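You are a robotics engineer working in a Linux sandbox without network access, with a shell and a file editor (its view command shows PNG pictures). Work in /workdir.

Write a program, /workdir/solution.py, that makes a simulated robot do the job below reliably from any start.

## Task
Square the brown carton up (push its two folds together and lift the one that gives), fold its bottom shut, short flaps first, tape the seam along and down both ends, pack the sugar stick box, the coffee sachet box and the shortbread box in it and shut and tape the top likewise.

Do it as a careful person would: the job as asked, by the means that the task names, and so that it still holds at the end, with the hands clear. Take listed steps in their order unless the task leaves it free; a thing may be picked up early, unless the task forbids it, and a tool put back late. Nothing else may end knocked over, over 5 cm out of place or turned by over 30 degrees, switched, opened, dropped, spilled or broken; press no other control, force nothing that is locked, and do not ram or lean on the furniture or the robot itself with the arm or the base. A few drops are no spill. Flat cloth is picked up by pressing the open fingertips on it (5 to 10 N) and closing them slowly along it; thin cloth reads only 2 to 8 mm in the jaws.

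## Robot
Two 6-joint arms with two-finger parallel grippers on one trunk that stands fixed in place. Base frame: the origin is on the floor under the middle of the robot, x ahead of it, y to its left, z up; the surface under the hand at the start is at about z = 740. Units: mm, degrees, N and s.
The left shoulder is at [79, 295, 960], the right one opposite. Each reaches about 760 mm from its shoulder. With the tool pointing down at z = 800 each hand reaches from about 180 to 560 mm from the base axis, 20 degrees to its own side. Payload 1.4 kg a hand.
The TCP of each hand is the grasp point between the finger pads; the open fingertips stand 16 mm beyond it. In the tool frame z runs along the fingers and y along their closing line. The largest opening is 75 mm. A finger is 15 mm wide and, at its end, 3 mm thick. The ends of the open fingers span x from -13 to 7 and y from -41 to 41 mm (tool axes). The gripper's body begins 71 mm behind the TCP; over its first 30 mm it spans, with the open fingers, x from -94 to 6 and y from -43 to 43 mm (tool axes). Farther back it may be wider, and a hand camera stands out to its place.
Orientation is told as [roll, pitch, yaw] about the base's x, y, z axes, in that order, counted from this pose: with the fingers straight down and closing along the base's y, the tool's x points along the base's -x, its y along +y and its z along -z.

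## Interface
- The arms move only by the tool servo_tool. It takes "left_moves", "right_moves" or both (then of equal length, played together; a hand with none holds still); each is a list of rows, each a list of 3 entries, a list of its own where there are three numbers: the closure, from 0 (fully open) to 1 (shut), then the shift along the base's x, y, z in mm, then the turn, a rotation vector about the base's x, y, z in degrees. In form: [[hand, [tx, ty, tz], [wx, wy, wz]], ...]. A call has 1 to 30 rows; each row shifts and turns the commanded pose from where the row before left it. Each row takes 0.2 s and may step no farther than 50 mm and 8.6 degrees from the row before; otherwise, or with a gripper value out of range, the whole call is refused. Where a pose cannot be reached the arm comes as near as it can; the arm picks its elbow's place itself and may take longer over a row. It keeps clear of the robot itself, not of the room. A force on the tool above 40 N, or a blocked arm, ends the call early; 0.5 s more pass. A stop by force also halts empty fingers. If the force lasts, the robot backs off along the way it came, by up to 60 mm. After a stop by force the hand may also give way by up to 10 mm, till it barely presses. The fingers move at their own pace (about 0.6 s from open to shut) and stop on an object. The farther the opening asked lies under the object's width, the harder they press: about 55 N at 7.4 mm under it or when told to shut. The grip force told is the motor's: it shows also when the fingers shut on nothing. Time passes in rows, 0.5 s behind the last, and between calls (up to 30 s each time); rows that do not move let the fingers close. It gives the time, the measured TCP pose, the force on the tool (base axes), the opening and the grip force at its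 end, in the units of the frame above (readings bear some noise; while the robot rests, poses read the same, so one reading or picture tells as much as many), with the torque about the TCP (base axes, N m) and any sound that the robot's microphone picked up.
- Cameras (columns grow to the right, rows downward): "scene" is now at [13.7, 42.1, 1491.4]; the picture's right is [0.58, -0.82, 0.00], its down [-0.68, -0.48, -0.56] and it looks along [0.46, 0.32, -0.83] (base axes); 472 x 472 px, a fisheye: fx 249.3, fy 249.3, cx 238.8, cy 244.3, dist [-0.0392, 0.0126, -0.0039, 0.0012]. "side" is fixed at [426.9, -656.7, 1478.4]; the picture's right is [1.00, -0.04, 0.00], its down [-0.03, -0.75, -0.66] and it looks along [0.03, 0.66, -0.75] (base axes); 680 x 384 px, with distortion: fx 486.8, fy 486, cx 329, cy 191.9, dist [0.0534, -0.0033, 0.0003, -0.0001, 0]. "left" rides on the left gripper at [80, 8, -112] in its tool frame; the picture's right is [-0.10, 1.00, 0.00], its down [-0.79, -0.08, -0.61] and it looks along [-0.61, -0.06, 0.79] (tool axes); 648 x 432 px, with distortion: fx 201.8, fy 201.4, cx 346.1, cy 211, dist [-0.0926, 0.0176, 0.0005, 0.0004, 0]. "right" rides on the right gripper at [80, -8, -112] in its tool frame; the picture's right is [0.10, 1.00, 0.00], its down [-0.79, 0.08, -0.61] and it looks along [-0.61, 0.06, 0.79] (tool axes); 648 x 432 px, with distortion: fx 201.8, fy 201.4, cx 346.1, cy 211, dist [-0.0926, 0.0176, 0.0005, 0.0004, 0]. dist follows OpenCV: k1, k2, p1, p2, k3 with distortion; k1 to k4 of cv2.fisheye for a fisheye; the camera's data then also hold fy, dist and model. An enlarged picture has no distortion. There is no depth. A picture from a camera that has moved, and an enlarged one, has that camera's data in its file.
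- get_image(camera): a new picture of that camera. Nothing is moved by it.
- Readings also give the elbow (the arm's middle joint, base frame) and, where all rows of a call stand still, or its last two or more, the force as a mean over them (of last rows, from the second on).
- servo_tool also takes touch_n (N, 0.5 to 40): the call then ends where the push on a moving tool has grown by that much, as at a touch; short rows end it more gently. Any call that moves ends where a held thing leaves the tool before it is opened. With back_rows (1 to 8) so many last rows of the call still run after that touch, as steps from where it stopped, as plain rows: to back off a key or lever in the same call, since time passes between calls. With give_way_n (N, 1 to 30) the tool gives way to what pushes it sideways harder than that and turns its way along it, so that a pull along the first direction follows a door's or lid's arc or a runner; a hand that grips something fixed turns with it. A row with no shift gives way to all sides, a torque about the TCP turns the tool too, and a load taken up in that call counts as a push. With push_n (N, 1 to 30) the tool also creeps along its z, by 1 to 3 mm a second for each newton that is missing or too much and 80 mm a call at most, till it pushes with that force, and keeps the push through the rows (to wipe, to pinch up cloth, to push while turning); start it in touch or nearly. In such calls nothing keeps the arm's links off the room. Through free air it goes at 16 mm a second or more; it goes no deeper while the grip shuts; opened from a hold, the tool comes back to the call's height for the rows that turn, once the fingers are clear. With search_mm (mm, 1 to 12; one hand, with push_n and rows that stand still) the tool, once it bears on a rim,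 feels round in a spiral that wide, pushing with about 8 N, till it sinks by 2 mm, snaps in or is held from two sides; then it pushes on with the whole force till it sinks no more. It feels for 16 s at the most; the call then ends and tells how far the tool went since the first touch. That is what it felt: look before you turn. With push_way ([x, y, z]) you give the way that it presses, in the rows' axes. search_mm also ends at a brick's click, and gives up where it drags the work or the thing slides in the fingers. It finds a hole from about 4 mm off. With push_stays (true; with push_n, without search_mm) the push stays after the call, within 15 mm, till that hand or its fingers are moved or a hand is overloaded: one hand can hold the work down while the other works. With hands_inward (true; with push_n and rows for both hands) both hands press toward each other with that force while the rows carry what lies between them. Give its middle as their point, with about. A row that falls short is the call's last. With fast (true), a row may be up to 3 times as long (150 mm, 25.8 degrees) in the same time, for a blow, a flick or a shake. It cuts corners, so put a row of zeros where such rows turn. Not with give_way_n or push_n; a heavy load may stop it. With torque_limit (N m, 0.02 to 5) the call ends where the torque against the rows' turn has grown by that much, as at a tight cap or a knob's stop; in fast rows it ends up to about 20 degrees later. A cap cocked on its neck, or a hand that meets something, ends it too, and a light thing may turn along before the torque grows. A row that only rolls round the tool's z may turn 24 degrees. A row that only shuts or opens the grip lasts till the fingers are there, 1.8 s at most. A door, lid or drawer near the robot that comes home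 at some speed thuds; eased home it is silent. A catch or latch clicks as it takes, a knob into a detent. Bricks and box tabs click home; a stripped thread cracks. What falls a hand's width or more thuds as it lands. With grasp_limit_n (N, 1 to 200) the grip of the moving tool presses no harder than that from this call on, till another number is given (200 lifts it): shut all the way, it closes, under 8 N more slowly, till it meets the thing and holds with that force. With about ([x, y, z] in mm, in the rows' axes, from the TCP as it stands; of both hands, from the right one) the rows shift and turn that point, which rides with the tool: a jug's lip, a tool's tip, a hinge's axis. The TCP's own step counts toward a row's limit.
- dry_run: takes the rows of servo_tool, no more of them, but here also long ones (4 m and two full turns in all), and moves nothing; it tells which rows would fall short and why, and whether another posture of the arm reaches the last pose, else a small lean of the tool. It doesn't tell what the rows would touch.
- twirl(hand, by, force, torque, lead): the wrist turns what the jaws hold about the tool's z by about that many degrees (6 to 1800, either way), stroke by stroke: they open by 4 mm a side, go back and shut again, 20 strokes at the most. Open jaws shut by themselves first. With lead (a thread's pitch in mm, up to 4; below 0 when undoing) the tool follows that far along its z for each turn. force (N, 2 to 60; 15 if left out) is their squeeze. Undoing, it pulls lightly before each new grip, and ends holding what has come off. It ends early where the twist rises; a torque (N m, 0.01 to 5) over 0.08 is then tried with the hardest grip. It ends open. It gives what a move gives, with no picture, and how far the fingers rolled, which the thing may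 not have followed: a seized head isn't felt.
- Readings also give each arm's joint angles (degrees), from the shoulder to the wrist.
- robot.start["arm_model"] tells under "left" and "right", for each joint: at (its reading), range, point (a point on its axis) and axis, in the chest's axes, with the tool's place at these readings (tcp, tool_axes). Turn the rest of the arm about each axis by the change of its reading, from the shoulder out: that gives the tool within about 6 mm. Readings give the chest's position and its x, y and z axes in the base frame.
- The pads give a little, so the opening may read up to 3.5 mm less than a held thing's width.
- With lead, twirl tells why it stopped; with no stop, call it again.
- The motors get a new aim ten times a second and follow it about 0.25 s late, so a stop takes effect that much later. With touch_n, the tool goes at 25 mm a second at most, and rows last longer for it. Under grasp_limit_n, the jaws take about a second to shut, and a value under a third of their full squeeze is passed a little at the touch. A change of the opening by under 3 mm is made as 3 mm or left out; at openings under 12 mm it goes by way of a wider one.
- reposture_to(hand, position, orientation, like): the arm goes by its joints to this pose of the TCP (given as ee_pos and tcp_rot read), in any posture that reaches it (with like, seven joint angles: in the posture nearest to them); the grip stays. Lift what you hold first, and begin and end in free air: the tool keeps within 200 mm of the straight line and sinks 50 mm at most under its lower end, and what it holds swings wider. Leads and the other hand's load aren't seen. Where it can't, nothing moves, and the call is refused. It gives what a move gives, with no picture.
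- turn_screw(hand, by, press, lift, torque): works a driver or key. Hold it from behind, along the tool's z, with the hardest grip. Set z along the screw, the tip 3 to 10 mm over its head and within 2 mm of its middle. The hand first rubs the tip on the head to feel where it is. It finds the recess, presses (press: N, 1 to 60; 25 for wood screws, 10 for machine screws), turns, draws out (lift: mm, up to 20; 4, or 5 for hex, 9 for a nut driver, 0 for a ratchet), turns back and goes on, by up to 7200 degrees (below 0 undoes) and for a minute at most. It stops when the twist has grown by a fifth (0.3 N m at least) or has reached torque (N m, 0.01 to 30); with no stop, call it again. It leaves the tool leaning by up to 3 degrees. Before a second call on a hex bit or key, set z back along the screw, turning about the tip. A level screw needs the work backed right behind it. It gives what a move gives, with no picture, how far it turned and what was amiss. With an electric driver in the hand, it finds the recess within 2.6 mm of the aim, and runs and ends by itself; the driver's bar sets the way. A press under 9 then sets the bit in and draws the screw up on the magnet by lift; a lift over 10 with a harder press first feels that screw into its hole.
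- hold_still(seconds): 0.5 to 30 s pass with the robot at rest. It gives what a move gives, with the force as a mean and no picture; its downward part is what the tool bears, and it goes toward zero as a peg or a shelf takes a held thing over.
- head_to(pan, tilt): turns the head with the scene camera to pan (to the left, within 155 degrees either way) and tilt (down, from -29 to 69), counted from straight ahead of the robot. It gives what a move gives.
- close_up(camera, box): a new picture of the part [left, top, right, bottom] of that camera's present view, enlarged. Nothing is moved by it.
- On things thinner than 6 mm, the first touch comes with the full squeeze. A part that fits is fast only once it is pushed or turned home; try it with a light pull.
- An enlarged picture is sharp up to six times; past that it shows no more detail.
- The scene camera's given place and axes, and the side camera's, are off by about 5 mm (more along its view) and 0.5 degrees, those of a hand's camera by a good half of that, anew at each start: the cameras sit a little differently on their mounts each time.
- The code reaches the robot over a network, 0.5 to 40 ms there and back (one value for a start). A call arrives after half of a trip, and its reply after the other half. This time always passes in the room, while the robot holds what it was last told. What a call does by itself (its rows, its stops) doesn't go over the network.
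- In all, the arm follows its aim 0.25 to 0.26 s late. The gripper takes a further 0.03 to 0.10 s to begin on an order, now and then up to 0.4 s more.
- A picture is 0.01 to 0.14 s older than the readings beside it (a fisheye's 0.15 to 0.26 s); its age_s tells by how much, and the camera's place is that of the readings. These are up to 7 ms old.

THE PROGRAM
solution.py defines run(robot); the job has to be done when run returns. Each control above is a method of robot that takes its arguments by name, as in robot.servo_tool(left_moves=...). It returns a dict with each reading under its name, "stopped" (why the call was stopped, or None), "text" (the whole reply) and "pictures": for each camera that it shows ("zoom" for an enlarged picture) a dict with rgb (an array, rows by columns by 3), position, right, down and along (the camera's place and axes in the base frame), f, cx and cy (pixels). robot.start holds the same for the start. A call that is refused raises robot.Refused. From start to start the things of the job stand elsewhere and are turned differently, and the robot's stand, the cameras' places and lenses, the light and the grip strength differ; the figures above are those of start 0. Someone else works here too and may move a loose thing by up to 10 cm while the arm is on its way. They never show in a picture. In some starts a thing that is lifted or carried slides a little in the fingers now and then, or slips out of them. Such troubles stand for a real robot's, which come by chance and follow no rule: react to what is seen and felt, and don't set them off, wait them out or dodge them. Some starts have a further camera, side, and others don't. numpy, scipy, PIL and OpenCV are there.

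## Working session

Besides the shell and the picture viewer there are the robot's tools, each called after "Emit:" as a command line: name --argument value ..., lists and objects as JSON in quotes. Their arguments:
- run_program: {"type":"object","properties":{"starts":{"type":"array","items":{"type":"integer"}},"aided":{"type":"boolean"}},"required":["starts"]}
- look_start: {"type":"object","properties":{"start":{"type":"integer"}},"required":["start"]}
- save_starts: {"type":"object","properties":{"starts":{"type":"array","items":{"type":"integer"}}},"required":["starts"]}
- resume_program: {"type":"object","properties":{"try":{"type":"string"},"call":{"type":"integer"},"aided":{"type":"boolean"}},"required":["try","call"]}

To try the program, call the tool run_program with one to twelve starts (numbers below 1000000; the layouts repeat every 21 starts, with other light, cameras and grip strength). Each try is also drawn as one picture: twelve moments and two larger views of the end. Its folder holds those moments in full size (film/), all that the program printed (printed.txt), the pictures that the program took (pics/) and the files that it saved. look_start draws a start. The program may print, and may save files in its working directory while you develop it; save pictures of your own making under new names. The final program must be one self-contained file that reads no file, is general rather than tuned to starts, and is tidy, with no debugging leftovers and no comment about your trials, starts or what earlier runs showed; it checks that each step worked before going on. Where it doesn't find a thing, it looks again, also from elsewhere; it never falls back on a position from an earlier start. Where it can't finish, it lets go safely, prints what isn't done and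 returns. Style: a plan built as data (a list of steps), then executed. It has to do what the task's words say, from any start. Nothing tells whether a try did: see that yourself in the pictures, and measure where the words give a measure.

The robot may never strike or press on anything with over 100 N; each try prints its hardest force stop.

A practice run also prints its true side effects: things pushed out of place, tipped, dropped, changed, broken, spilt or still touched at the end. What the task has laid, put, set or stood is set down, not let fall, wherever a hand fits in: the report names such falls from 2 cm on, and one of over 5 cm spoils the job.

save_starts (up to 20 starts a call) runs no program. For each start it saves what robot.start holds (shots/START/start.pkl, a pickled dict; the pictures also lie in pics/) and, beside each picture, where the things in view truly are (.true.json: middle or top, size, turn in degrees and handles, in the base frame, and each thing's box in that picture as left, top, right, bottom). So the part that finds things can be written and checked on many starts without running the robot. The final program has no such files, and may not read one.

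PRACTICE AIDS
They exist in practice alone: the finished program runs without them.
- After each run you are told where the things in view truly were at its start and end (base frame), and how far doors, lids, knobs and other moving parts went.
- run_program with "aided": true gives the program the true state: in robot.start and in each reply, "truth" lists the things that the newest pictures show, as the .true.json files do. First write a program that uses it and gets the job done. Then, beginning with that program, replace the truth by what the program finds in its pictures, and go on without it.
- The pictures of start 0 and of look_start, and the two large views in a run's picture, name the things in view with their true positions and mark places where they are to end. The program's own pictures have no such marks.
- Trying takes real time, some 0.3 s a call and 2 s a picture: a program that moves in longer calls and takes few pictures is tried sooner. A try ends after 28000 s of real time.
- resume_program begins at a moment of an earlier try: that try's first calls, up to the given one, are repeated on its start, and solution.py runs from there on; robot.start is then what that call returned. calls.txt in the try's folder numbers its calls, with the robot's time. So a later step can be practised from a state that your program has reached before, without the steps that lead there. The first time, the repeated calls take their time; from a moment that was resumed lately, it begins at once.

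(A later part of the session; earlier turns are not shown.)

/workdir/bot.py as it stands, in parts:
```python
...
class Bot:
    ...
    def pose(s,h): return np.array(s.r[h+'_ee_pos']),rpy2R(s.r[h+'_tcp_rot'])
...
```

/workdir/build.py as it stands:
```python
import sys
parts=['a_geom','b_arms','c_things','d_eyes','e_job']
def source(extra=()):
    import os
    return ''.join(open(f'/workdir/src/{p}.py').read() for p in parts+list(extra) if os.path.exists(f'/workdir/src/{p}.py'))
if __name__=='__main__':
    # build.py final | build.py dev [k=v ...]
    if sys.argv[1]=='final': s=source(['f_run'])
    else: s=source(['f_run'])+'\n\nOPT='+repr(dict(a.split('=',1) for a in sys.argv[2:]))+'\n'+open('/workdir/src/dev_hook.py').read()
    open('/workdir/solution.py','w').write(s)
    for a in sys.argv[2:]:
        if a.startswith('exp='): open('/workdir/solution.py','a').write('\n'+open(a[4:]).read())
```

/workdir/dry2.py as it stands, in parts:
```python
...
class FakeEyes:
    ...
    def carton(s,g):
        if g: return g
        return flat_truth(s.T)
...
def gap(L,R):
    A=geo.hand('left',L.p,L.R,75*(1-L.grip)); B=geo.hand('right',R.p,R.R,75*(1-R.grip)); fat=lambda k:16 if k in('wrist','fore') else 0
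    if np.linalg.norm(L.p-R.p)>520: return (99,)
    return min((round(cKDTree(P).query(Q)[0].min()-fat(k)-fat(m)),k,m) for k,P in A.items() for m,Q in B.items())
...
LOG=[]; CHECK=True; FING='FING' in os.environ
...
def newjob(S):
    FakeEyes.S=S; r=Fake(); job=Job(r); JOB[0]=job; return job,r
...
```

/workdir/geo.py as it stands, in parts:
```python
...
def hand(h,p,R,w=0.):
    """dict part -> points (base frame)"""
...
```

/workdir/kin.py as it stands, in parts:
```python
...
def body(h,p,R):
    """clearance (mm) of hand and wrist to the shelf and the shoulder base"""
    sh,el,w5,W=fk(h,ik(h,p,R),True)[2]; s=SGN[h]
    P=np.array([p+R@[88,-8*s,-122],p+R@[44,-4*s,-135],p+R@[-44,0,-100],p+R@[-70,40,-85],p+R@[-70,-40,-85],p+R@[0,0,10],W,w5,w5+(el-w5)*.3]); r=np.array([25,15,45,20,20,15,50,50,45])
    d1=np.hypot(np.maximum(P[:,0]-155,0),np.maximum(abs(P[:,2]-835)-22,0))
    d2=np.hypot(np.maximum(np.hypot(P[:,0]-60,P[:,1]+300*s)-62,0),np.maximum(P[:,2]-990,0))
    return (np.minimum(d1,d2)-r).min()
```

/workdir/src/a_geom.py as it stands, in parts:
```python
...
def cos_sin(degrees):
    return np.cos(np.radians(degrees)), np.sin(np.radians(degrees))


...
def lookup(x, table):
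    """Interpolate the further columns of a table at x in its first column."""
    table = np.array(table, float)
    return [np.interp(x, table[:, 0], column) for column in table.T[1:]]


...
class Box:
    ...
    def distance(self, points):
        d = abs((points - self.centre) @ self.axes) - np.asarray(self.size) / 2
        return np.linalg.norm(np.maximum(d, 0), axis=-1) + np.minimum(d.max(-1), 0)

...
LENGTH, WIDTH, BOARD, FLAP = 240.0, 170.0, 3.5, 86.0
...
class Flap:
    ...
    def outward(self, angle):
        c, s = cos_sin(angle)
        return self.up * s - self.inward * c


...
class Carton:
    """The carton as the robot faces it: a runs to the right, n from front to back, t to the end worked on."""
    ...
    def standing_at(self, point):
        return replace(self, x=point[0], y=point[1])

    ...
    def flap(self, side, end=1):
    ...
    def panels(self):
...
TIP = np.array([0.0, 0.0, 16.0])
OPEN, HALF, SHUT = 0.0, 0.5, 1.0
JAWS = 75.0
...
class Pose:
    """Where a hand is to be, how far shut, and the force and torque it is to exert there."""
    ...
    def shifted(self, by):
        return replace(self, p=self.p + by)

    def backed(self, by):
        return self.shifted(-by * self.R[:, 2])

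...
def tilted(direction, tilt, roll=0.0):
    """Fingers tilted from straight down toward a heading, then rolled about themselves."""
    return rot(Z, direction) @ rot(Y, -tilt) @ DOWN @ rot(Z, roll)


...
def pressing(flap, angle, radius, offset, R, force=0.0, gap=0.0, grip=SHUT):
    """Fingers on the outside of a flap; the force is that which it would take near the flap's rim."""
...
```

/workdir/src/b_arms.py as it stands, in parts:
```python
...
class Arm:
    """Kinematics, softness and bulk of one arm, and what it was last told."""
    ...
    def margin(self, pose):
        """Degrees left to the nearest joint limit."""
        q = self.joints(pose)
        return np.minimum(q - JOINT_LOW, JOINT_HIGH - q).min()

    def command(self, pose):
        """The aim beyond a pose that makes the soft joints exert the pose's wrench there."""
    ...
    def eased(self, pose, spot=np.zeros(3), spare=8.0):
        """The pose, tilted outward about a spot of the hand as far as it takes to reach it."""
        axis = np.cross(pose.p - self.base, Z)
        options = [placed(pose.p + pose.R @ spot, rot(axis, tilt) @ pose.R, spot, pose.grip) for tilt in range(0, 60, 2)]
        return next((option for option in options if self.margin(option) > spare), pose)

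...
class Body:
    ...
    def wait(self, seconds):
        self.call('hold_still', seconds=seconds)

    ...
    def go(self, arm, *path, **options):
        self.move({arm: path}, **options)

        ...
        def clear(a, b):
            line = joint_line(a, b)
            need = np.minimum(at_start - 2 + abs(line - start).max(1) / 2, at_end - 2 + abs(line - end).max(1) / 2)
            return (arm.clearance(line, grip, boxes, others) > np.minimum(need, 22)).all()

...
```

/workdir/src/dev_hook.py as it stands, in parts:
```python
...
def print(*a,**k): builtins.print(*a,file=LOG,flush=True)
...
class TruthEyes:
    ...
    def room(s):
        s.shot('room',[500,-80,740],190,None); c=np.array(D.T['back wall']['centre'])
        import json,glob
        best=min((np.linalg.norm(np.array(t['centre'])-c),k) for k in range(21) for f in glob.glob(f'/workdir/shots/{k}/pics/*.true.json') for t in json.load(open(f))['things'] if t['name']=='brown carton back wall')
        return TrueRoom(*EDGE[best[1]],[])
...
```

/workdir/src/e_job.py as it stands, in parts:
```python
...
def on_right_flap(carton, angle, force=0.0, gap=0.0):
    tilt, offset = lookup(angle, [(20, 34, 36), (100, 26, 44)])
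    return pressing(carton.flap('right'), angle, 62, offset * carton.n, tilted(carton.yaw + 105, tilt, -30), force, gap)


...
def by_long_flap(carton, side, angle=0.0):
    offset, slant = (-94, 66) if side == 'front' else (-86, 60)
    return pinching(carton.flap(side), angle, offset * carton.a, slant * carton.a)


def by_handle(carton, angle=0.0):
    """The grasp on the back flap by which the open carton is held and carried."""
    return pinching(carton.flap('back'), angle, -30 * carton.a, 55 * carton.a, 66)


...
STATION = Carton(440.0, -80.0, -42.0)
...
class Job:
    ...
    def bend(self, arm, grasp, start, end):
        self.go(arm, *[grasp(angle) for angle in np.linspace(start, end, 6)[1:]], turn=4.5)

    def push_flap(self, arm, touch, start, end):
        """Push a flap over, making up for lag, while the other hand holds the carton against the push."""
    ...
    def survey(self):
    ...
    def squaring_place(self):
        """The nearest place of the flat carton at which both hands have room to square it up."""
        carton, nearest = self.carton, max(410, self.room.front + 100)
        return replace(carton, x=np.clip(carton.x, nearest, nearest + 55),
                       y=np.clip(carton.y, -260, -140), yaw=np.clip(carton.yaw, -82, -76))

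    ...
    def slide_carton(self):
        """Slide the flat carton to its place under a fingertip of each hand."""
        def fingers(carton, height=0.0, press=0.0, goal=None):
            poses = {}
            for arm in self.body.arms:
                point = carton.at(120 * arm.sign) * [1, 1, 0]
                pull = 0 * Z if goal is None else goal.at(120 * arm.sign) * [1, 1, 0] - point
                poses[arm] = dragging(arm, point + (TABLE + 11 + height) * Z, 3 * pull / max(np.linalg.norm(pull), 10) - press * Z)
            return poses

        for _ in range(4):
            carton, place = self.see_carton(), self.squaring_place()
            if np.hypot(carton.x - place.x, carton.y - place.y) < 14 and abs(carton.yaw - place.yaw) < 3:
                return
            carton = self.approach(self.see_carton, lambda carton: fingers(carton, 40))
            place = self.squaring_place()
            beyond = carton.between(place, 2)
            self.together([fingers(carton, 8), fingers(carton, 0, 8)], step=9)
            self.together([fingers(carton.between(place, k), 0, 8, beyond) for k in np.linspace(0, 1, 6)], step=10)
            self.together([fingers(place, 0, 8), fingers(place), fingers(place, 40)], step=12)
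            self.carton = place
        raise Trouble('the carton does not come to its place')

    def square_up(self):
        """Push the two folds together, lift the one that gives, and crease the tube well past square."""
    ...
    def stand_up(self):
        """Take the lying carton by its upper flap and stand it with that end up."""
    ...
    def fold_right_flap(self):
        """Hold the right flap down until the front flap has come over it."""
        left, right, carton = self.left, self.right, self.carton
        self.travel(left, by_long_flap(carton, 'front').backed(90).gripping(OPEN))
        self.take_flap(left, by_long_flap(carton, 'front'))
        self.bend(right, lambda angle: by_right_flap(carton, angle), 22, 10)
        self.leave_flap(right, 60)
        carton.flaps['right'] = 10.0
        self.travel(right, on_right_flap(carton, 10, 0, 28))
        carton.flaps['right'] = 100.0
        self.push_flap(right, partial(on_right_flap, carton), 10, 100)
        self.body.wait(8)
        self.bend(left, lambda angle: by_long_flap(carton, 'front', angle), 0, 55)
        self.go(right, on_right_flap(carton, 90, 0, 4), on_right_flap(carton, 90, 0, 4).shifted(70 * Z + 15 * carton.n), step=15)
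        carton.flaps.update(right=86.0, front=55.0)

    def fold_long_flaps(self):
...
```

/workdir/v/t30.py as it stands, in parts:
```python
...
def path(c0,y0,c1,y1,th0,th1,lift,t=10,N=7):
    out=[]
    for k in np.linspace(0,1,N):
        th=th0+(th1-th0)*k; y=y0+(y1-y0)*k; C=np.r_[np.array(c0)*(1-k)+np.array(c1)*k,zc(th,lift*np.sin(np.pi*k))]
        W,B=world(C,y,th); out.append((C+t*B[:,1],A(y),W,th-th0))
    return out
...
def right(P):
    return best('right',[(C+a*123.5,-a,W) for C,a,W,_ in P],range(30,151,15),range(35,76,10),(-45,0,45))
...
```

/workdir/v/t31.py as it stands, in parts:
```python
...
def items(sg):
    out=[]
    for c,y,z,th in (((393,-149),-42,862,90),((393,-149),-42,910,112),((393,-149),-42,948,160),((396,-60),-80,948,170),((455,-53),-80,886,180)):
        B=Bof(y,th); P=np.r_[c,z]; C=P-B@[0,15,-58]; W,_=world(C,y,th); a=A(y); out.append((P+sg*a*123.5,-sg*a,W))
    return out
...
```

View /workdir/v/a.png

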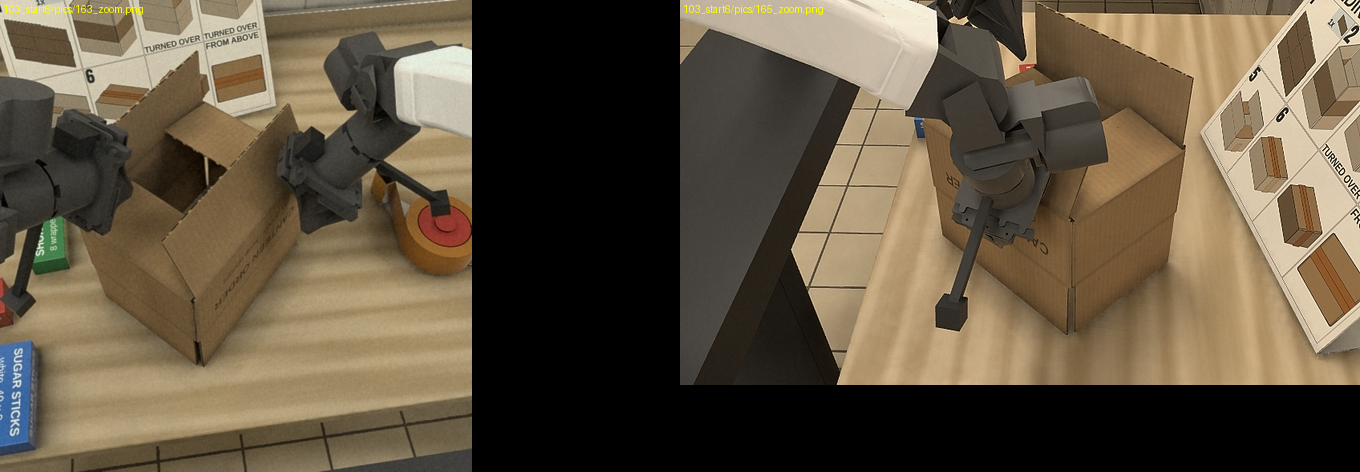

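```bash
cd /workdir; cat dry2.py; cat v/t54.py | head -30; sed -n 1,60p geo.py
```

```text
"""offline run of the plan with a fake robot and perfect eyes"""
import sys,json,glob,types,warnings; sys.path.insert(0,'/workdir'); warnings.simplefilter('ignore')
import build,numpy as np
from scipy.spatial import cKDTree
import geo
M=types.ModuleType('sol'); sys.modules['sol']=M; exec(compile(build.source(),'sol','exec'),M.__dict__); globals().update({k:v for k,v in M.__dict__.items() if not k.startswith('__')})
np.set_printoptions(precision=1,suppress=True,linewidth=200)
EDGE=dict(enumerate([(250,735),(260,520),(200,600),(245,530),(295,440),(330,530),(240,600),(210,620),(340,470),(205,500),(265,550),(225,520),(300,520),(205,600),(340,540),(270,500),(270,500),(200,520),(230,600),(215,600),(270,460)]))
def truth(s):
    T={}
    for f in glob.glob(f'/workdir/shots/{s}/pics/*.true.json'):
        for t in json.load(open(f))['things']: T[t['name']]=t
    return T
def flat_truth(T):
    if 'brown carton left wall' in T and 'brown carton right wall' in T:
        l,r=[np.array(T['brown carton '+k+' wall']['centre']) for k in ('left','right')]; c=(l+r)/2
        return Carton(c[0],c[1],heading(r-l),90.,2.)
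    for side,u in (('front',-85),('left',-120),('right',120),('back',85)):
        for end,t in (('bottom',-92),('top',92)):
            k=f'brown carton {side} {end} flap'
            if k in T:
                yaw=wrapped(heading(T[k]['axis'])+90,180)-90; c=np.array(T[k]['centre'])-u*toward(yaw)-t*toward(yaw+90); return Carton(c[0],c[1],yaw,90.,2.)
class FakeEyes:
    S=1
    def __init__(s,body): s.T=truth(s.S)
    def room(s): return types.SimpleNamespace(front=EDGE[s.S][0],left=EDGE[s.S][1],fixtures=[])
    def carton(s,g):
        if g: return g
        return flat_truth(s.T)
    def goods(s,names,g): return {k:g[k] if k in g else on_table(*s.T[k]['centre'][:2],s.T[k]['yaw'],GOODS[k]) for k in names}
    def gun(s,g): return g or on_table(602,-500,18,GUN_SIZE)
    def roller(s,p,a,c): return p,a
    def __getattr__(s,n): return lambda *a,**k: True
M.Eyes=FakeEyes
def gap(L,R):
    A=geo.hand('left',L.p,L.R,75*(1-L.grip)); B=geo.hand('right',R.p,R.R,75*(1-R.grip)); fat=lambda k:16 if k in('wrist','fore') else 0
    if np.linalg.norm(L.p-R.p)>520: return (99,)
    return min((round(cKDTree(P).query(Q)[0].min()-fat(k)-fat(m)),k,m) for k,P in A.items() for m,Q in B.items())
class Fake:
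    def __init__(s):
        s.t=0; s.start={'text':'','stopped':None,'pictures':{}}
        for h,p in (('left',[330,220,1000]),('right',[270,-60,960])): s.start.update({h+'_ee_pos':p,h+'_tcp_rot':[0,0,0],h+'_grip_width':75})
    def servo_tool(s,**k):
        s.t+=.5+.2*max(len(k.get(h+'_moves',[])) for h in ('left','right')); return dict(s.start,text='heard: rip, snap')
    def hold_still(s,seconds): s.t+=seconds; return s.start
import os
LOG=[]; CHECK=True; FING='FING' in os.environ
_move=Body.move
def line():
    f=sys._getframe(2); out=[]
    while f:
        if f.f_code.co_filename=='sol' and f.f_code.co_name not in('go','move','travel'): out.append(f'{f.f_code.co_name}:{f.f_lineno}')
        f=f.f_back
    return '<'.join(out[:2])
def move(s,paths,**k):
    job=JOB[0]; where=line(); cur={a:a.pose for a in s.arms}; aim={a:a.aim for a in s.arms}; worst={'m':(99,),'gap':(99,),'body':(99,),'err':(0,),'gun':(99,),'handle':(99,)}; hit={}
    for i in range(max(map(len,paths.values()))):
        for a,p in paths.items():
            q=p[min(i,len(p)-1)]; m=a.margin(q); worst['m']=min(worst['m'],(round(m),a.side,i,'q%d'%np.argmin(np.minimum(a.joints(q)-JOINT_LOW,JOINT_HIGH-a.joints(q)))))
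            if m<0: LOG.append((where,worst,hit)); raise Trouble(f'reach {where} {worst["m"]}')
            prev=aim[a]; cur[a]=q; aim[a]=a.command(q); worst['err']=max(worst['err'],(round(np.linalg.norm(aim[a].p-q.p)),a.side))
            mid=Pose((prev.p+aim[a].p)/2,turned(turn_between(prev.R,aim[a].R)/2)@prev.R)
            worst['m']=min(worst['m'],(round(a.margin(aim[a])),a.side,i,'cmd'),(round(a.margin(mid)),a.side,i,'mid'))
            worst['body']=min(worst['body'],(round(min(geo.body(a.side,x.p,x.R) for x in (q,aim[a]))),a.side))
            if CHECK and job.carton and not (s.opening(a)<6 and q.grip==1 and s.holding.get(a)):
                Hn=geo.hand(a.side,q.p,q.R,75*(1-q.grip))
                for j,b in enumerate(job.carton.panels()):
                    for nm,P in Hn.items():
                        d=b.distance(P).min()
                        if nm[0]=='f' and nm!='fore':
                            if FING and d<2: key=f'{a.side[0]}F/{SIDES[j//3][0]}{"Wud"[j%3]}'; hit[key]=min(hit.get(key,99),round(d))
                        elif d<5: key=f'{a.side[0]}{nm}/{SIDES[j//3][0]}{"Wud"[j%3]}'; hit[key]=min(hit.get(key,99),round(d))
        if CHECK:
            worst['gap']=min(worst['gap'],gap(aim[s.left],aim[s.right]))
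            if len(s.right.load):
                G=s.right.load; P=cur[s.right].p+G[:,:3]@cur[s.right].R.T; L=cur[s.left]
                worst['gun']=min(worst['gun'],(round((cKDTree(np.concatenate(list(geo.hand('left',L.p,L.R,75*(1-L.grip)).values()))).query(P)[0]-G[:,3]).min()),))
                pl=s.left.chain(s.left.joints(L))[2]; Q=np.r_[np.linspace(pl[1],pl[2],15),np.linspace(pl[2],pl[3],15)]
                worst['handle']=min(worst['handle'],(round((cKDTree(Q).query(P)[0]-G[:,3]).min()-36),))
    LOG.append((where,worst,hit)); _move(s,paths,**k)
Body.move=move; Body.holding={}
Body.measured=lambda s,a:a.pose.relaxed() if a.pose else Pose(np.array(s.reading[a.side+'_ee_pos'],float),DOWN,0)
def opening(s,a):
    f=sys._getframe(1).f_code.co_name
    return {'shut_on_flap':2.8,'take_gun':21.8,'take_box':50}.get(f,75)
Body.opening=opening
JOB=[None]
_drag=Job.drag_nearer
def drag(job,name):
    P=[]; go=job.go
    def spy(arm,*p,**k): P.append(p[0].p+p[0].R@TIP); go(arm,*p,**k)
    job.go=spy; _drag(job,name); job.go=go; b=job.goods[name]; d=(P[-1]-P[0])*[1,1,0]; e=(P[0]-b.centre)*[1,1,0]; r=np.linalg.norm(e)
    w=np.exp(-np.linalg.norm(d)/60); e2=unit(unit(e)*w+unit(d)*(1-w)); c=P[-1]-e2*r
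    job.goods[name]=on_table(c[0],c[1],heading(e2),b.size); print('    drag',name,b.centre[:2],'->',c[:2])
Job.drag_nearer=drag
_carry=Job.carry_aside
def carry(job,name,place): print('    carry',name,job.goods[name].centre[:2],'->',place.centre[:2],round(heading(place.axes[:,0]))); _carry(job,name,place)
Job.carry_aside=carry
def show():
    for w,x,hit in LOG:
        out=[f'{k}{v}' for k,v in x.items() if (v[0]>95 if k=='err' else v[0]<{'m':4,'gap':35,'body':5,'gun':20,'handle':25}[k])]
        if out or hit: print('   ',w,*out,hit or '')
    LOG.clear()
def newjob(S):
    FakeEyes.S=S; r=Fake(); job=Job(r); JOB[0]=job; return job,r
def run(S,upto=99,quiet=False):
    job,r=newjob(S)
    for name,step,*a in M.PLAN[:upto]:
        try: step(job,*a)
        except Trouble as e: show(); print(S,name,'TROUBLE',e); return
        show()
        if not quiet: print(S,name,'t=%.0f'%r.t)
if __name__=='__main__':
    for S in sys.argv[2:]: run(int(S),int(sys.argv[1]),len(sys.argv)>3)
import sys; sys.path.insert(0,'/workdir')
from dry2 import *
import dry2
def test(x,y,yaw):
    M.STATION=Carton(x,y,yaw); job,r=newjob(1); res={}
    for i,(name,step,*a) in enumerate(M.PLAN):
        dry2.CHECK=i>3
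        try: step(job,*a)
        except Trouble as e: print(x,y,yaw,name,'TROUBLE',e); break
        for w,X_,hit in LOG:
            if i<4 or 'travel' in w or 'park' in w: continue
            for k,v in X_.items():
                if k!='err' and v[0]<{'m':8,'gap':35,'body':10,'gun':20,'handle':50}[k]:
                    key=(k,name[:22]); res[key]=min(res.get(key,99),v[0])
        LOG.clear()
    print(x,y,yaw,' | '.join(f'{k[0]} {k[1]} {v}' for k,v in res.items()),flush=True)
for a in sys.argv[1:]: test(*map(float,a.split(',')))
from kin import *
import cv2
def _seg(a,b,n): return np.linspace(a,b,n)
def hand(h,p,R,w=0.):
    """dict part -> points (base frame)"""
    s=SGN[h]; P={}
    for nm,sg in (('f+',1),('f-',-1)):
        pts=[]
        for z in np.linspace(16,-65,15):
            k=(16-z)/81; x0,x1=-8-86*k,7-k; th=3+22*k
            for x in np.linspace(x0,x1,7): pts.append([x,sg*w/2,z])
            for x,tt in ((x0,3+6*k),(x1,3+6*k),(x0*.7+x1*.3,th),(x0*.3+x1*.7,th)): pts.append([x,sg*(w/2+tt),z])
        pts=np.array(pts); P[nm+'tip']=pts[pts[:,2]>9]; P[nm]=pts[pts[:,2]<=9]
    P['rail']=np.array([[x,y,z] for x in np.linspace(-94,6,6) for y in np.linspace(-43,43,5) for z in (-71,-101)])
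    an=np.linspace(0,2*np.pi,12,endpoint=False)
    P['body']=np.array([[-44+30*np.cos(a),30*np.sin(a),z] for a in an for z in (-115,-135,-155)])
    P['cam']=np.r_[[[88+x,-8*s+y,-122+z] for x in (-13,13) for y in (-13,13) for z in (-13,13)],_seg([-14,0,-138],[75,-8*s,-125],6)]
    P={k:p+v@R.T for k,v in P.items()}
    if margin(h,p,R)>-15:
        sh,el,w5,W=fk(h,ik(h,p,R),True)[2]
        S=np.array([[x,y,z] for x in (-1,0,1) for y in (-1,0,1) for z in (-1,0,1) if x or y or z]); S=S/np.linalg.norm(S,axis=1)[:,None]
        P['wrist']=np.r_[W+42*S,w5+42*S,(W+w5)/2+42*S]; P['fore']=np.concatenate([w5+(el-w5)*k+35*S for k in (.2,.4,.6,.8,1)])
    return P
def box(c,R,size): return (np.asarray(c,float),np.asarray(R,float),np.asarray(size,float)/2)
def carton(c,B,al=90,fl={}):
    """c: centre of front wall's outer face; B columns a,t,n (n from front wall into tube); fl: lb,rb,fb,bb,lt,.. degrees"""
    a,t,n=B.T; x=np.radians(al); d=a*np.cos(x)+n*np.sin(x); e=n*np.cos(x)-a*np.sin(x); o=c+n*3.5; out={}
    W={'f':(o,a,-n,240,51),'b':(o+170*d,a,n,240,51),'l':(o-120*a+85*d,d,e,170,47),'r':(o+120*a+85*d,d,-e,170,47)}
    for k,(m,u,nn,L,hh) in W.items():
        out[k+'W']=box(m+nn*1.75,np.c_[u,t,nn],(L,101 if hh>50 else 94,3.5))
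        for q,sg in (('b',-1),('t',1)):
            f=np.radians(fl.get(k+q,0)); v=sg*t*np.cos(f)-nn*np.sin(f); w=nn*np.cos(f)+sg*t*np.sin(f)
            out[k+q]=box(m+sg*t*hh+v*43+w*1.75,np.c_[u,v,w],(L-6,86,3.5))
    return out
def sdist(P,bx):
    c,R,h=bx; d=abs((P-c)@R)-h
    return (np.linalg.norm(np.maximum(d,0),axis=1)+np.minimum(d.max(1),0)).min()
TABLE={'table':box([600,0,700],np.eye(3),(760,1600,80))}
def near(H,world,lim=8):
    out=[(round(sdist(P,bx)),k,n) for k,P in H.items() for n,bx in world.items()]
    return ' '.join(f'{k}/{n}:{d}' for d,k,n in sorted(out) if d<lim)
def handgap(A,Bb):
    from scipy.spatial import cKDTree
    return cKDTree(np.concatenate(list(A.values()))).query(np.concatenate(list(Bb.values())))[0].min()
def check(tag,world,lim=8,**hs):
    Hs={h:hand(h,*v) for h,v in hs.items()}
    print(tag,*[f'| {h[0]} m{margin(h,*hs[h][:2]):.0f} b{body(h,*hs[h][:2]):.0f} '+near(H,{**TABLE,**world},lim) for h,H in Hs.items()],f'| gap {handgap(*Hs.values()):.0f}' if len(Hs)>1 else '')
    return Hs
def draw(frames,path='v/a.png',sc=.55):
    ims=[]
    for world,Hs in frames:
        col=[]
        for (u,v,o) in ((-Y,X,(-500,150)),(-Y,Z,(-500,700)),(X,Z,(50,700))):
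            im=np.full((int(560*sc),int(1000*sc),3),255,np.uint8); f=lambda P:np.c_[(P@u-o[0])*sc,im.shape[0]-(P@v-o[1])*sc].astype(np.int32)
            for n,(c,R,h) in world.items():
                C=np.array([c+R@(h*[x,y,z]) for x in (-1,1) for y in (-1,1) for z in (-1,1)]); cv2.polylines(im,[cv2.convexHull(f(C))],True,(30,90,160),1)
            for h,H in Hs.items():
                for k,P in H.items():
                    if k!='fore': cv2.polylines(im,[cv2.convexHull(f(P))],True,(200,0,0) if h=='left' else (0,130,0),1)
            if v is Z: cv2.line(im,(0,int(im.shape[0]-40*sc)),(im.shape[1],int(im.shape[0]-40*sc)),(0,0,0))
```

```bash
cd /workdir; cat > v/t60.py <<'E'
import sys; sys.path.insert(0,'/workdir')
from dry2 import *
L,R=Arm('left'),Arm('right'); c=STATION
def clr(pose,fl):
    cc=replace(c,flaps=dict(left=86,right=100,front=fl,back=0)); H=geo.hand('right',pose.p,pose.R,0); P=np.concatenate(list(H.values())); B=cc.panels()
    return round(B[7].distance(P).min()),round(B[10].distance(P).min())
for hd,tilt,roll,off in [(105,26,-30,44),(105,15,-30,44),(105,15,-30,35),(120,20,-30,44),(135,22,-45,40),(150,22,-60,40),(150,25,-60,30),(120,15,-30,40),(135,15,-45,35),(165,22,-75,35),(105,10,-15,35),(90,15,0,40)]:
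    p=pressing(c.flap('right'),100,62,off*c.n,tilted(c.yaw+hd,tilt,roll),5)
    print(hd,tilt,roll,off,'m',round(R.margin(p)),round(R.margin(p.shifted(70*Z))),[clr(p,f) for f in (30,40,55)],gap(by_long_flap(c,'front',40),R.command(p) if R.margin(p)>0 else p))
print()
# hook reach map
def hook(carton,back=75):
    hooked=35.
    def tipped(carton, by):
        c, s = cos_sin(by)
        shift = np.cross(Z, carton.a) * (carton.foot * (1 - c) + (WIDTH / 2 + BOARD) * s - by / 2)
        return replace(carton, tip=90 - by).standing_at(carton.centre + shift)
    def under(carton, by):
        R = by_handle(tipped(carton, hooked)).R
        return Pose(by_handle(tipped(carton, by)).p + np.interp(by, (0, hooked), (-12, JAWS / 2 - 4)) * R[:, 1], R, OPEN)
    P=[under(carton,0).backed(back)]+[under(carton,b) for b in (0,17,35)]+[by_handle(tipped(carton,hooked))]
    return min(L.margin(p) for p in P),min(geo.body('left',p.p,p.R) if L.margin(p)>-10 else -99 for p in P)
for yaw in (-90,-80,-70):
    print('yaw',yaw)
    for x in (390,410,430,450,480,510):
        print(x,[tuple(round(v) for v in hook(Carton(x,y,yaw,90.))) for y in (20,-20,-60,-100,-140,-180)])
E
python3 v/t60.py
```

```text
105 26 -30 44 m 34 16 [(11, 14), (9, 14), (9, 14)] (82, 'f+', 'rail')
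105 15 -30 44 m 16 -20 [(17, -1), (19, -1), (16, -1)] (87, 'f+', 'rail')
105 15 -30 35 m 18 -14 [(17, 3), (10, 3), (15, 3)] (83, 'f+', 'rail')
120 20 -30 44 m 19 -11 [(21, 11), (10, 11), (12, 11)] (77, 'f+', 'rail')
135 22 -45 40 m 3 -5 [(16, 26), (5, 26), (10, 26)] (72, 'f+tip', 'rail')
150 22 -60 40 m -30 -30 [(2, 22), (2, 22), (2, 22)] (89, 'f+', 'rail')
150 25 -60 30 m -32 -32 [(1, 35), (0, 35), (-2, 35)] (91, 'f+', 'rail')
120 15 -30 40 m 13 -22 [(24, 5), (11, 5), (15, 5)] (76, 'f+', 'rail')
135 15 -45 35 m 5 -16 [(18, 24), (7, 24), (15, 24)] (65, 'f+tip', 'rail')
165 22 -75 35 m -60 -60 [(-1, 23), (0, 23), (-2, 23)] (99, 'f+tip', 'rail')
105 10 -15 35 m 2 -41 [(24, -1), (25, -1), (23, -1)] (98, 'rail', 'fore')
90 15 0 40 m 13 -28 [(24, -2), (39, -2), (32, -2)] (110, 'f+tip', 'rail')

yaw -90
390 [(-3, -10), (-1, -10), (5, 5), (12, 36), (20, 57), (29, 57)]
410 [(-2, -9), (1, -8), (6, 11), (13, 42), (21, 59), (30, 59)]
430 [(-1, -8), (3, -3), (8, 19), (15, 49), (23, 67), (31, 67)]
450 [(2, -5), (5, 6), (10, 29), (17, 59), (25, 78), (33, 78)]
480 [(6, 10), (9, 25), (14, 47), (21, 75), (28, 96), (36, 96)]
510 [(11, 33), (14, 47), (19, 68), (25, 88), (32, 108), (40, 113)]
yaw -80
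390 [(0, -8), (6, 8), (13, 40), (21, 57), (30, 57), (40, 57)]
410 [(0, -9), (6, 10), (13, 43), (22, 58), (31, 58), (40, 58)]
430 [(1, -7), (7, 15), (14, 47), (23, 64), (31, 64), (41, 64)]
450 [(3, -3), (9, 21), (16, 53), (24, 74), (33, 74), (42, 74)]
480 [(6, 10), (12, 35), (19, 66), (26, 88), (35, 88), (44, 88)]
510 [(10, 28), (16, 52), (22, 79), (30, 101), (38, 103), (47, 103)]
yaw -70
390 [(9, 22), (17, 54), (25, 54), (34, 54), (43, 54), (43, 54)]
410 [(9, 21), (16, 55), (25, 58), (34, 58), (44, 58), (46, 58)]
430 [(9, 23), (17, 57), (25, 64), (34, 64), (44, 64), (48, 64)]
450 [(10, 26), (18, 60), (26, 74), (35, 74), (45, 74), (51, 74)]
480 [(12, 36), (20, 69), (28, 86), (37, 86), (46, 86), (55, 86)]
510 [(15, 50), (22, 80), (30, 98), (39, 98), (48, 98), (57, 98)]
```

```bash
cd /workdir; cat > v/t61.py <<'E'
import sys; sys.path.insert(0,'/workdir')
from dry2 import *
L,R=Arm('left'),Arm('right'); c=STATION
def clr(pose,ang,fl):
    cc=replace(c,flaps=dict(left=86,right=ang,front=fl,back=0)); H=geo.hand('right',pose.p,pose.R,0); P=np.concatenate(list(H.values())); B=cc.panels()
    Q=np.concatenate([v for k,v in H.items() if 'tip' not in k]); Q=Q[np.linalg.norm(Q-pose.p-pose.R@TIP,axis=1)>25]
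    return round(B[7].distance(P).min()),round(B[10].distance(P).min()),round(min(B[4].distance(Q).min(),B[3].distance(Q).min()))
out=[]
for hd in range(90,171,10):
  for tilt in range(20,71,8):
    for roll in range(-180,180,20):
      Rr=tilted(c.yaw+hd,tilt,roll)
      for off in (20,35,50):
        p=pressing(c.flap('right'),100,62,off*c.n,Rr,5)
        m=min(R.margin(p),R.margin(p.backed(50)))
        if m<8: continue
        f,b,w=clr(p,100,38); out.append((min(f,b+5,w*4),m,hd,tilt,roll,off,f,b,w))
out.sort(reverse=True)
for o in out[:25]:
    _,m,hd,tilt,roll,off=o[:6]; Rr=tilted(c.yaw+hd,tilt,roll); e=[]
    for ang in (10,40,70):
        p=pressing(c.flap('right'),ang,62,off*c.n,Rr,7); e.append((round(R.margin(p)),*clr(p,ang,0),round(abs(Rr[:,1]@c.flap('right').outward(ang)),1)))
    print([round(v) for v in o],e)
E
python3 v/t61.py | sed 's/np.float64//g'
```

```text
[16, 46, 90, 36, 0, 50, 17, 11, 22] [(31, 22, 24, -1, (1.0)), (37, 17, 22, 11, (0.8)), (45, 1, 18, 21, (0.3))]
[16, 33, 90, 28, 0, 35, 21, 11, 24] [(14, 42, 33, 0, (1.0)), (23, 34, 30, 11, (0.8)), (33, 11, 22, 22, (0.3))]
[16, 21, 100, 20, -60, 50, 16, 11, 22] [(-11, 79, 28, 0, (0.4)), (12, 72, 27, 4, (0.5)), (22, 63, 23, 12, (0.4))]
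[16, 18, 90, 20, -80, 50, 16, 11, 19] [(6, 80, 31, 2, (0.2)), (16, 71, 31, 4, (0.3)), (18, 62, 30, 10, (0.4))]
[16, 16, 110, 20, -60, 50, 16, 16, 22] [(-17, 82, 31, 0, (0.2)), (8, 72, 30, 4, (0.3)), (17, 64, 29, 12, (0.3))]
[15, 28, 100, 28, 0, 35, 15, 10, 24] [(4, 46, 32, 0, (1.0)), (19, 33, 29, 11, (0.8)), (28, 11, 21, 22, (0.3))]
[15, 27, 100, 28, 20, 35, 16, 10, 22] [(-7, 44, 33, 2, (0.9)), (15, 35, 29, 15, (0.6)), (27, 10, 21, 24, (0.2))]
[15, 18, 90, 20, 80, 50, 15, 16, 13] [(-26, 76, 32, 5, (0.1)), (-4, 71, 31, 17, (0.1)), (18, 62, 30, 23, (0.3))]
[15, 16, 120, 28, -20, 50, 15, 13, 23] [(-28, 76, 24, 1, (0.7)), (2, 71, 22, 7, (0.6)), (17, 49, 18, 17, (0.4))]
[15, 9, 120, 20, -40, 50, 17, 10, 24] [(-37, 83, 27, 2, (0.4)), (-11, 76, 26, 6, (0.4)), (11, 68, 22, 13, (0.3))]
[14, 41, 100, 36, 0, 50, 14, 10, 22] [(23, 29, 23, -1, (1.0)), (32, 15, 21, 12, (0.8)), (40, 2, 17, 22, (0.3))]
[14, 19, 90, 20, 0, 20, 17, 9, 22] [(-14, 62, 40, -1, (1.0)), (8, 52, 35, 11, (0.8)), (20, 27, 24, 21, (0.3))]
[14, 15, 100, 20, 100, 50, 14, 23, 10] [(-31, 76, 32, 6, (0.1)), (-8, 71, 32, 18, (0.2)), (16, 62, 32, 20, (0.3))]
[14, 14, 110, 20, -40, 50, 17, 9, 24] [(-29, 82, 24, 2, (0.5)), (-1, 76, 22, 5, (0.5)), (15, 67, 17, 13, (0.4))]
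[14, 9, 130, 36, 0, 50, 14, 12, 20] [(-41, 75, 24, 1, (0.8)), (-13, 60, 21, 10, (0.6)), (11, 42, 17, 22, (0.3))]
[13, 58, 90, 52, 60, 35, 13, 46, 11] [(56, 11, 47, 2, (0.4)), (58, 4, 46, 11, (0.1)), (60, 1, 46, 15, (0.5))]
[13, 47, 90, 36, 0, 35, 13, 26, 22] [(33, 31, 39, -1, (1.0)), (39, 21, 36, 11, (0.8)), (47, 11, 32, 21, (0.3))]
[13, 35, 90, 28, -20, 35, 13, 13, 25] [(18, 54, 33, -1, (1.0)), (27, 32, 30, 6, (0.8)), (35, 12, 22, 18, (0.5))]
[13, 33, 110, 36, 0, 50, 13, 10, 21] [(10, 50, 23, 1, (0.9)), (23, 19, 21, 11, (0.7)), (33, 7, 17, 22, (0.3))]
[13, 32, 90, 28, 20, 35, 13, 13, 22] [(9, 43, 34, 2, (0.9)), (22, 33, 30, 15, (0.6)), (31, 11, 23, 23, (0.2))]
[13, 23, 90, 20, -60, 50, 18, 8, 22] [(-8, 80, 24, 0, (0.5)), (14, 74, 22, 3, (0.6)), (24, 62, 16, 11, (0.4))]
[13, 23, 120, 36, 0, 50, 13, 11, 21] [(-16, 71, 23, 1, (0.9)), (12, 38, 21, 11, (0.7)), (24, 20, 17, 22, (0.3))]
[13, 19, 90, 52, -80, 35, 13, 48, 12] [(13, 19, 51, 1, (0.3)), (18, 4, 47, 2, (0.6)), (21, 1, 47, 4, (0.8))]
[12, 62, 90, 52, 0, 35, 12, 45, 17] [(60, 21, 45, -1, (1.0)), (62, 21, 45, 9, (0.8)), (64, 14, 45, 16, (0.3))]
[12, 61, 90, 44, 0, 35, 12, 40, 20] [(48, 20, 43, -1, (1.0)), (53, 17, 43, 11, (0.8)), (60, 16, 41, 18, (0.3))]
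```

```bash
cd /workdir; cat > v/t61.py <<'E'
import sys; sys.path.insert(0,'/workdir')
from dry2 import *
from scipy.optimize import differential_evolution
L,R=Arm('left'),Arm('right'); c=STATION
def clr(pose,ang,fl):
    cc=replace(c,flaps=dict(left=86,right=ang,front=fl,back=0)); H=geo.hand('right',pose.p,pose.R,0); P=np.concatenate(list(H.values())); B=cc.panels()
    return B[7].distance(P).min(),B[10].distance(P).min()
def ev(x,full=False):
    h0,t0,r0,h1,t1,r1,off=x; out=[]
    for ang,fl in ((10,0),(40,0),(70,0),(100,0),(100,15),(100,30)):
        k=(ang-10)/90; Rr=tilted(c.yaw+h0+(h1-h0)*k,t0+(t1-t0)*k,r0+(r1-r0)*k)
        p=pressing(c.flap('right'),ang,62,off*c.n,Rr,7); m=R.margin(p)
        if ang==100: m=min(m,R.margin(p.backed(70)))
        side=abs(Rr[:,1]@c.flap('right').outward(ang))
        out.append((m,*clr(p,ang,fl),side*100))
    o=np.array(out)
    if full: return o.round().astype(int).tolist()
    return -min(o[:,1].min(),o[:,2].min(),o[:,0].min()*2,o[0,3]/3,o[1,3]/2.5)+.02*(abs(h1-h0)+abs(r1-r0)+abs(t1-t0))
print(ev([105,34,-30,105,26,-30,36],1))
for seed in (0,1):
    r=differential_evolution(ev,[(60,140),(15,65),(-70,70),(60,140),(15,65),(-70,70),(10,68)],maxiter=35,popsize=8,seed=seed,polish=False); print(r.x.round(),r.fun,ev(r.x,1))
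E
time python3 v/t61.py
```

```text
[[22, 53, 41, 77], [27, 47, 38, 72], [32, 21, 31, 47], [23, 15, 22, 9], [23, 5, 22, 9], [23, 8, 22, 9]]
[87. 29.  3. 85. 22. -6. 12.] -15.702975673025005 [[22, 52, 55, 97], [25, 45, 49, 76], [30, 26, 37, 36], [23, 16, 21, 14], [23, 27, 21, 14], [23, 16, 21, 14]]
[ 87.  25. -11.  91.  22.   1.  11.] -15.746279551544376 [[17, 58, 53, 99], [21, 49, 47, 79], [27, 28, 36, 36], [20, 17, 21, 18], [20, 27, 21, 18], [20, 16, 21, 18]]
real	0m45.135s
user	0m45.217s
sys	0m0.084s
```

```bash
cd /workdir; cat > v/t61.py <<'E'
import sys; sys.path.insert(0,'/workdir')
from dry2 import *
from scipy.optimize import differential_evolution
L,R=Arm('left'),Arm('right'); c=STATION
def clr(pose,ang,fl):
    cc=replace(c,flaps=dict(left=86,right=ang,front=fl,back=0)); H=geo.hand('right',pose.p,pose.R,0); P=np.concatenate(list(H.values())); B=cc.panels()
    return B[7].distance(P).min(),B[10].distance(P).min()
def ev(x,full=False):
    h0,t0,r0,h1,t1,r1,off=x; out=[]
    for ang,fl in ((10,0),(40,0),(70,0),(98,0),(98,12),(98,22),(98,32)):
        k=(ang-10)/88; Rr=tilted(c.yaw+h0+(h1-h0)*k,t0+(t1-t0)*k,r0+(r1-r0)*k)
        p=pressing(c.flap('right'),ang,62,off*c.n,Rr,7); m=R.margin(p)
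        if ang==98: m=min(m,R.margin(p.backed(70)))
        side=abs(Rr[:,1]@c.flap('right').outward(ang))
        out.append((m,*clr(p,ang,fl),side*100))
    o=np.array(out)
    if full: return o.round().astype(int).tolist()
    return -min(o[:,1].min(),o[:,2].min(),o[:,0].min()*2.5,o[0,3]/2,o[1,3]/1.8)+.01*(abs(h1-h0)+abs(r1-r0)+abs(t1-t0))
sg=int(sys.argv[1])
r=differential_evolution(ev,[(60,140),(15,65),sorted((sg*-10,sg*70)),(60,140),(15,65),sorted((sg*30,sg*120)),(0,68)],maxiter=50,popsize=8,seed=0,polish=False); print(r.x.round(),r.fun,ev(r.x,1))
E
python3 v/t61.py 1 & python3 v/t61.py -1; wait
```

```text
[97. 38. 15. 82. 16. 81. 46.] -20.55192031039831 [[28, 24, 29, 94], [24, 25, 24, 42], [24, 33, 28, 17], [9, 57, 22, 28], [9, 40, 22, 28], [9, 27, 22, 28], [9, 22, 22, 28]]
[ 76.  26. -63. 102.  17. -76.  45.] -20.771590072986825 [[21, 70, 27, 69], [23, 65, 30, 58], [22, 59, 31, 38], [9, 56, 21, 27], [9, 39, 21, 27], [9, 26, 21, 27], [9, 21, 21, 27]]
```

```bash
cd /workdir; python3 - <<'E'
s=open('src/e_job.py').read()
s=s.replace("""    tilt, offset = lookup(angle, [(20, 34, 36), (100, 26, 44)])
    return pressing(carton.flap('right'), angle, 62, offset * carton.n, tilted(carton.yaw + 105, tilt, -30), force, gap)""",
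"""    direction, tilt, roll = lookup(angle, [(10, 78, 26, -62), (98, 100, 18, -75)])
    return pressing(carton.flap('right'), angle, 62, 46 * carton.n, tilted(carton.yaw + direction, tilt, roll), force, gap)""")
s=s.replace("""        carton.flaps['right'] = 100.0
        self.push_flap(right, partial(on_right_flap, carton), 10, 100)
        self.body.wait(8)
        self.bend(left, lambda angle: by_long_flap(carton, 'front', angle), 0, 55)
        self.go(right, on_right_flap(carton, 90, 0, 4), on_right_flap(carton, 90, 0, 4).shifted(70 * Z + 15 * carton.n), step=15)
        carton.flaps.update(right=86.0, front=55.0)
""","""        carton.flaps['right'] = 98.0
        self.push_flap(right, partial(on_right_flap, carton), 10, 98)
        self.body.wait(8)
        self.bend(left, lambda angle: by_long_flap(carton, 'front', angle), 0, 32)
        self.go(right, on_right_flap(carton, 90, 0, 4), right.eased(on_right_flap(carton, 90).shifted(85 * Z), TIP), step=15)
        self.bend(left, lambda angle: by_long_flap(carton, 'front', angle), 32, 55)
        carton.flaps.update(right=86.0, front=55.0)
""")
open('src/e_job.py','w').write(s)
E
cat > v/t62.py <<'E'
import sys; sys.path.insert(0,'/workdir')
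from dry2 import *
import dry2
def test(x,y,yaw):
    job,r=newjob(1); job.survey(); job.goods={}; job.carton=Carton(x,y,yaw,90.,2.); job.gun=None; LOG.clear(); dry2.CHECK=False
    try: job.square_up(); job.stand_up()
    except Trouble as e: return 'T'
    W=[X_ for w,X_,hit in LOG if 'park' not in w and 'approach' not in w]
    m=min(X_['m'] for X_ in W)
    return f"{m[0]}{m[1][0]}/{min(X_['body'][0] for X_ in W)}"
for yaw in map(int,sys.argv[1:]):
    print('yaw',yaw)
    for x in (390,420,450,480): print(x,[test(x,y,yaw) for y in (-140,-180,-220,-260,-300)],flush=True)
E
python3 v/t62.py -88 -80 > v/o1 & python3 v/t62.py -72 -64 > v/o2; wait; cat v/o1 v/o2;  FING=1 python3 dry2.py 9 1 | tail -22
```

```text
yaw -88
390 ['3l/-3', '9l/26', '17l/56', '26l/56', '32r/56']
420 ['5l/5', '11l/35', '19l/61', '27l/61', '28r/61']
450 ['8l/18', '14l/47', '22l/75', '26r/75', '23r/75']
480 ['3r/36', '18l/63', '22r/88', '20r/92', '15r/92']
yaw -80
390 ['9l/24', '17l/49', '26l/49', '31r/49', '27r/49']
420 ['10l/27', '18l/57', '26l/57', '26r/57', '22r/57']
450 ['11l/34', '19l/65', '23r/65', '20r/65', '16r/65']
480 ['14l/45', '18r/78', '16r/81', '12r/81', 'T']
yaw -72
390 ['20l/15', '28l/14', '29r/13', '26r/12', '12l/-2']
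420 ['19l/44', '26r/43', '24r/42', '21r/41', '11l/-2']
450 ['19l/60', '20r/60', '17r/60', '13r/60', '8r/-2']
480 ['11r/73', '9r/73', 'T', 'T', 'T']
yaw -64
390 ['25l/-21', '26r/-22', '8l/-22', '14l/-22', '18r/-21']
420 ['22r/8', '20r/7', '7l/-2', '14l/-2', '11r/-2']
450 ['13r/37', '12r/36', '7l/-2', 'T', 'T']
480 ['T', 'T', 'T', 'T', 'T']
    shut_on_flap:658<take_flap:666 {'lF/fu': -2}
    bend:673<fold_right_flap:1059 {'rF/ru': -2}
    leave_flap:670<fold_right_flap:1060 {'rF/ru': -2}
    push_flap:684<fold_right_flap:1064 {'lF/fu': -2}
    push_flap:684<fold_right_flap:1064 {'lF/fu': -2}
    push_flap:684<fold_right_flap:1064 {'lF/fu': -2}
    push_flap:684<fold_right_flap:1064 {'lF/fu': -2}
    push_flap:684<fold_right_flap:1064 {'lF/fu': -2}
    push_flap:684<fold_right_flap:1064 {'lF/fu': -2}
    push_flap:684<fold_right_flap:1064 {'rF/ru': -1, 'lF/fu': -2}
    push_flap:689<fold_right_flap:1064 {'lF/fu': -2}
    bend:673<fold_right_flap:1066 {'lF/fu': -2}
    bend:673<fold_right_flap:1068 {'lrail/bu': 4}
1 fold the right bottom flap t=290
    fold_long_flaps:1075 {'rF/fu': -2}
    leave_flap:670<fold_long_flaps:1076 {'lF/fu': -2, 'lrail/bu': 4}
    fold_long_flaps:1078 {'rF/ru': -1, 'rF/fu': -1}
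    shut_on_flap:658<take_flap:666 {'lF/bu': -2}
    leave_flap:670<fold_long_flaps:1085 {'lF/bu': -1}
    fold_long_flaps:1088 {'lF/lu': -2, 'lF/fu': -1, 'lF/bu': -1}
    fold_long_flaps:1089 {'lF/lu': 1, 'lF/bu': 0}
1 fold the long bottom flaps t=334
```

```bash
cd /workdir; python3 - <<'E'
s=open('src/e_job.py').read()
s=s.replace("""self.carton, max(410, self.room.front + 100)
        return replace(carton, x=np.clip(carton.x, nearest, nearest + 55),
                       y=np.clip(carton.y, -260, -140), yaw=np.clip(carton.yaw, -82, -76))""","""self.carton, max(415, self.room.front + 100)
        return replace(carton, x=np.clip(carton.x, nearest, 450),
                       y=np.clip(carton.y, -240, -195), yaw=np.clip(carton.yaw, -80, -76))""")
s=s.replace("3 * pull / max(np.linalg.norm(pull), 10)","4.5 * pull / max(np.linalg.norm(pull), 10)")
s=s.replace("< 14 and abs(carton.yaw - place.yaw) < 3:","< 16 and abs(carton.yaw - place.yaw) < 4:")
open('src/e_job.py','w').write(s)
E
python3 build.py dev v=fold_right_flap,fold_long_flaps,tape_seam,lay_down,pack,drag_nearer,slide_carton
```

```text
(no output)
```

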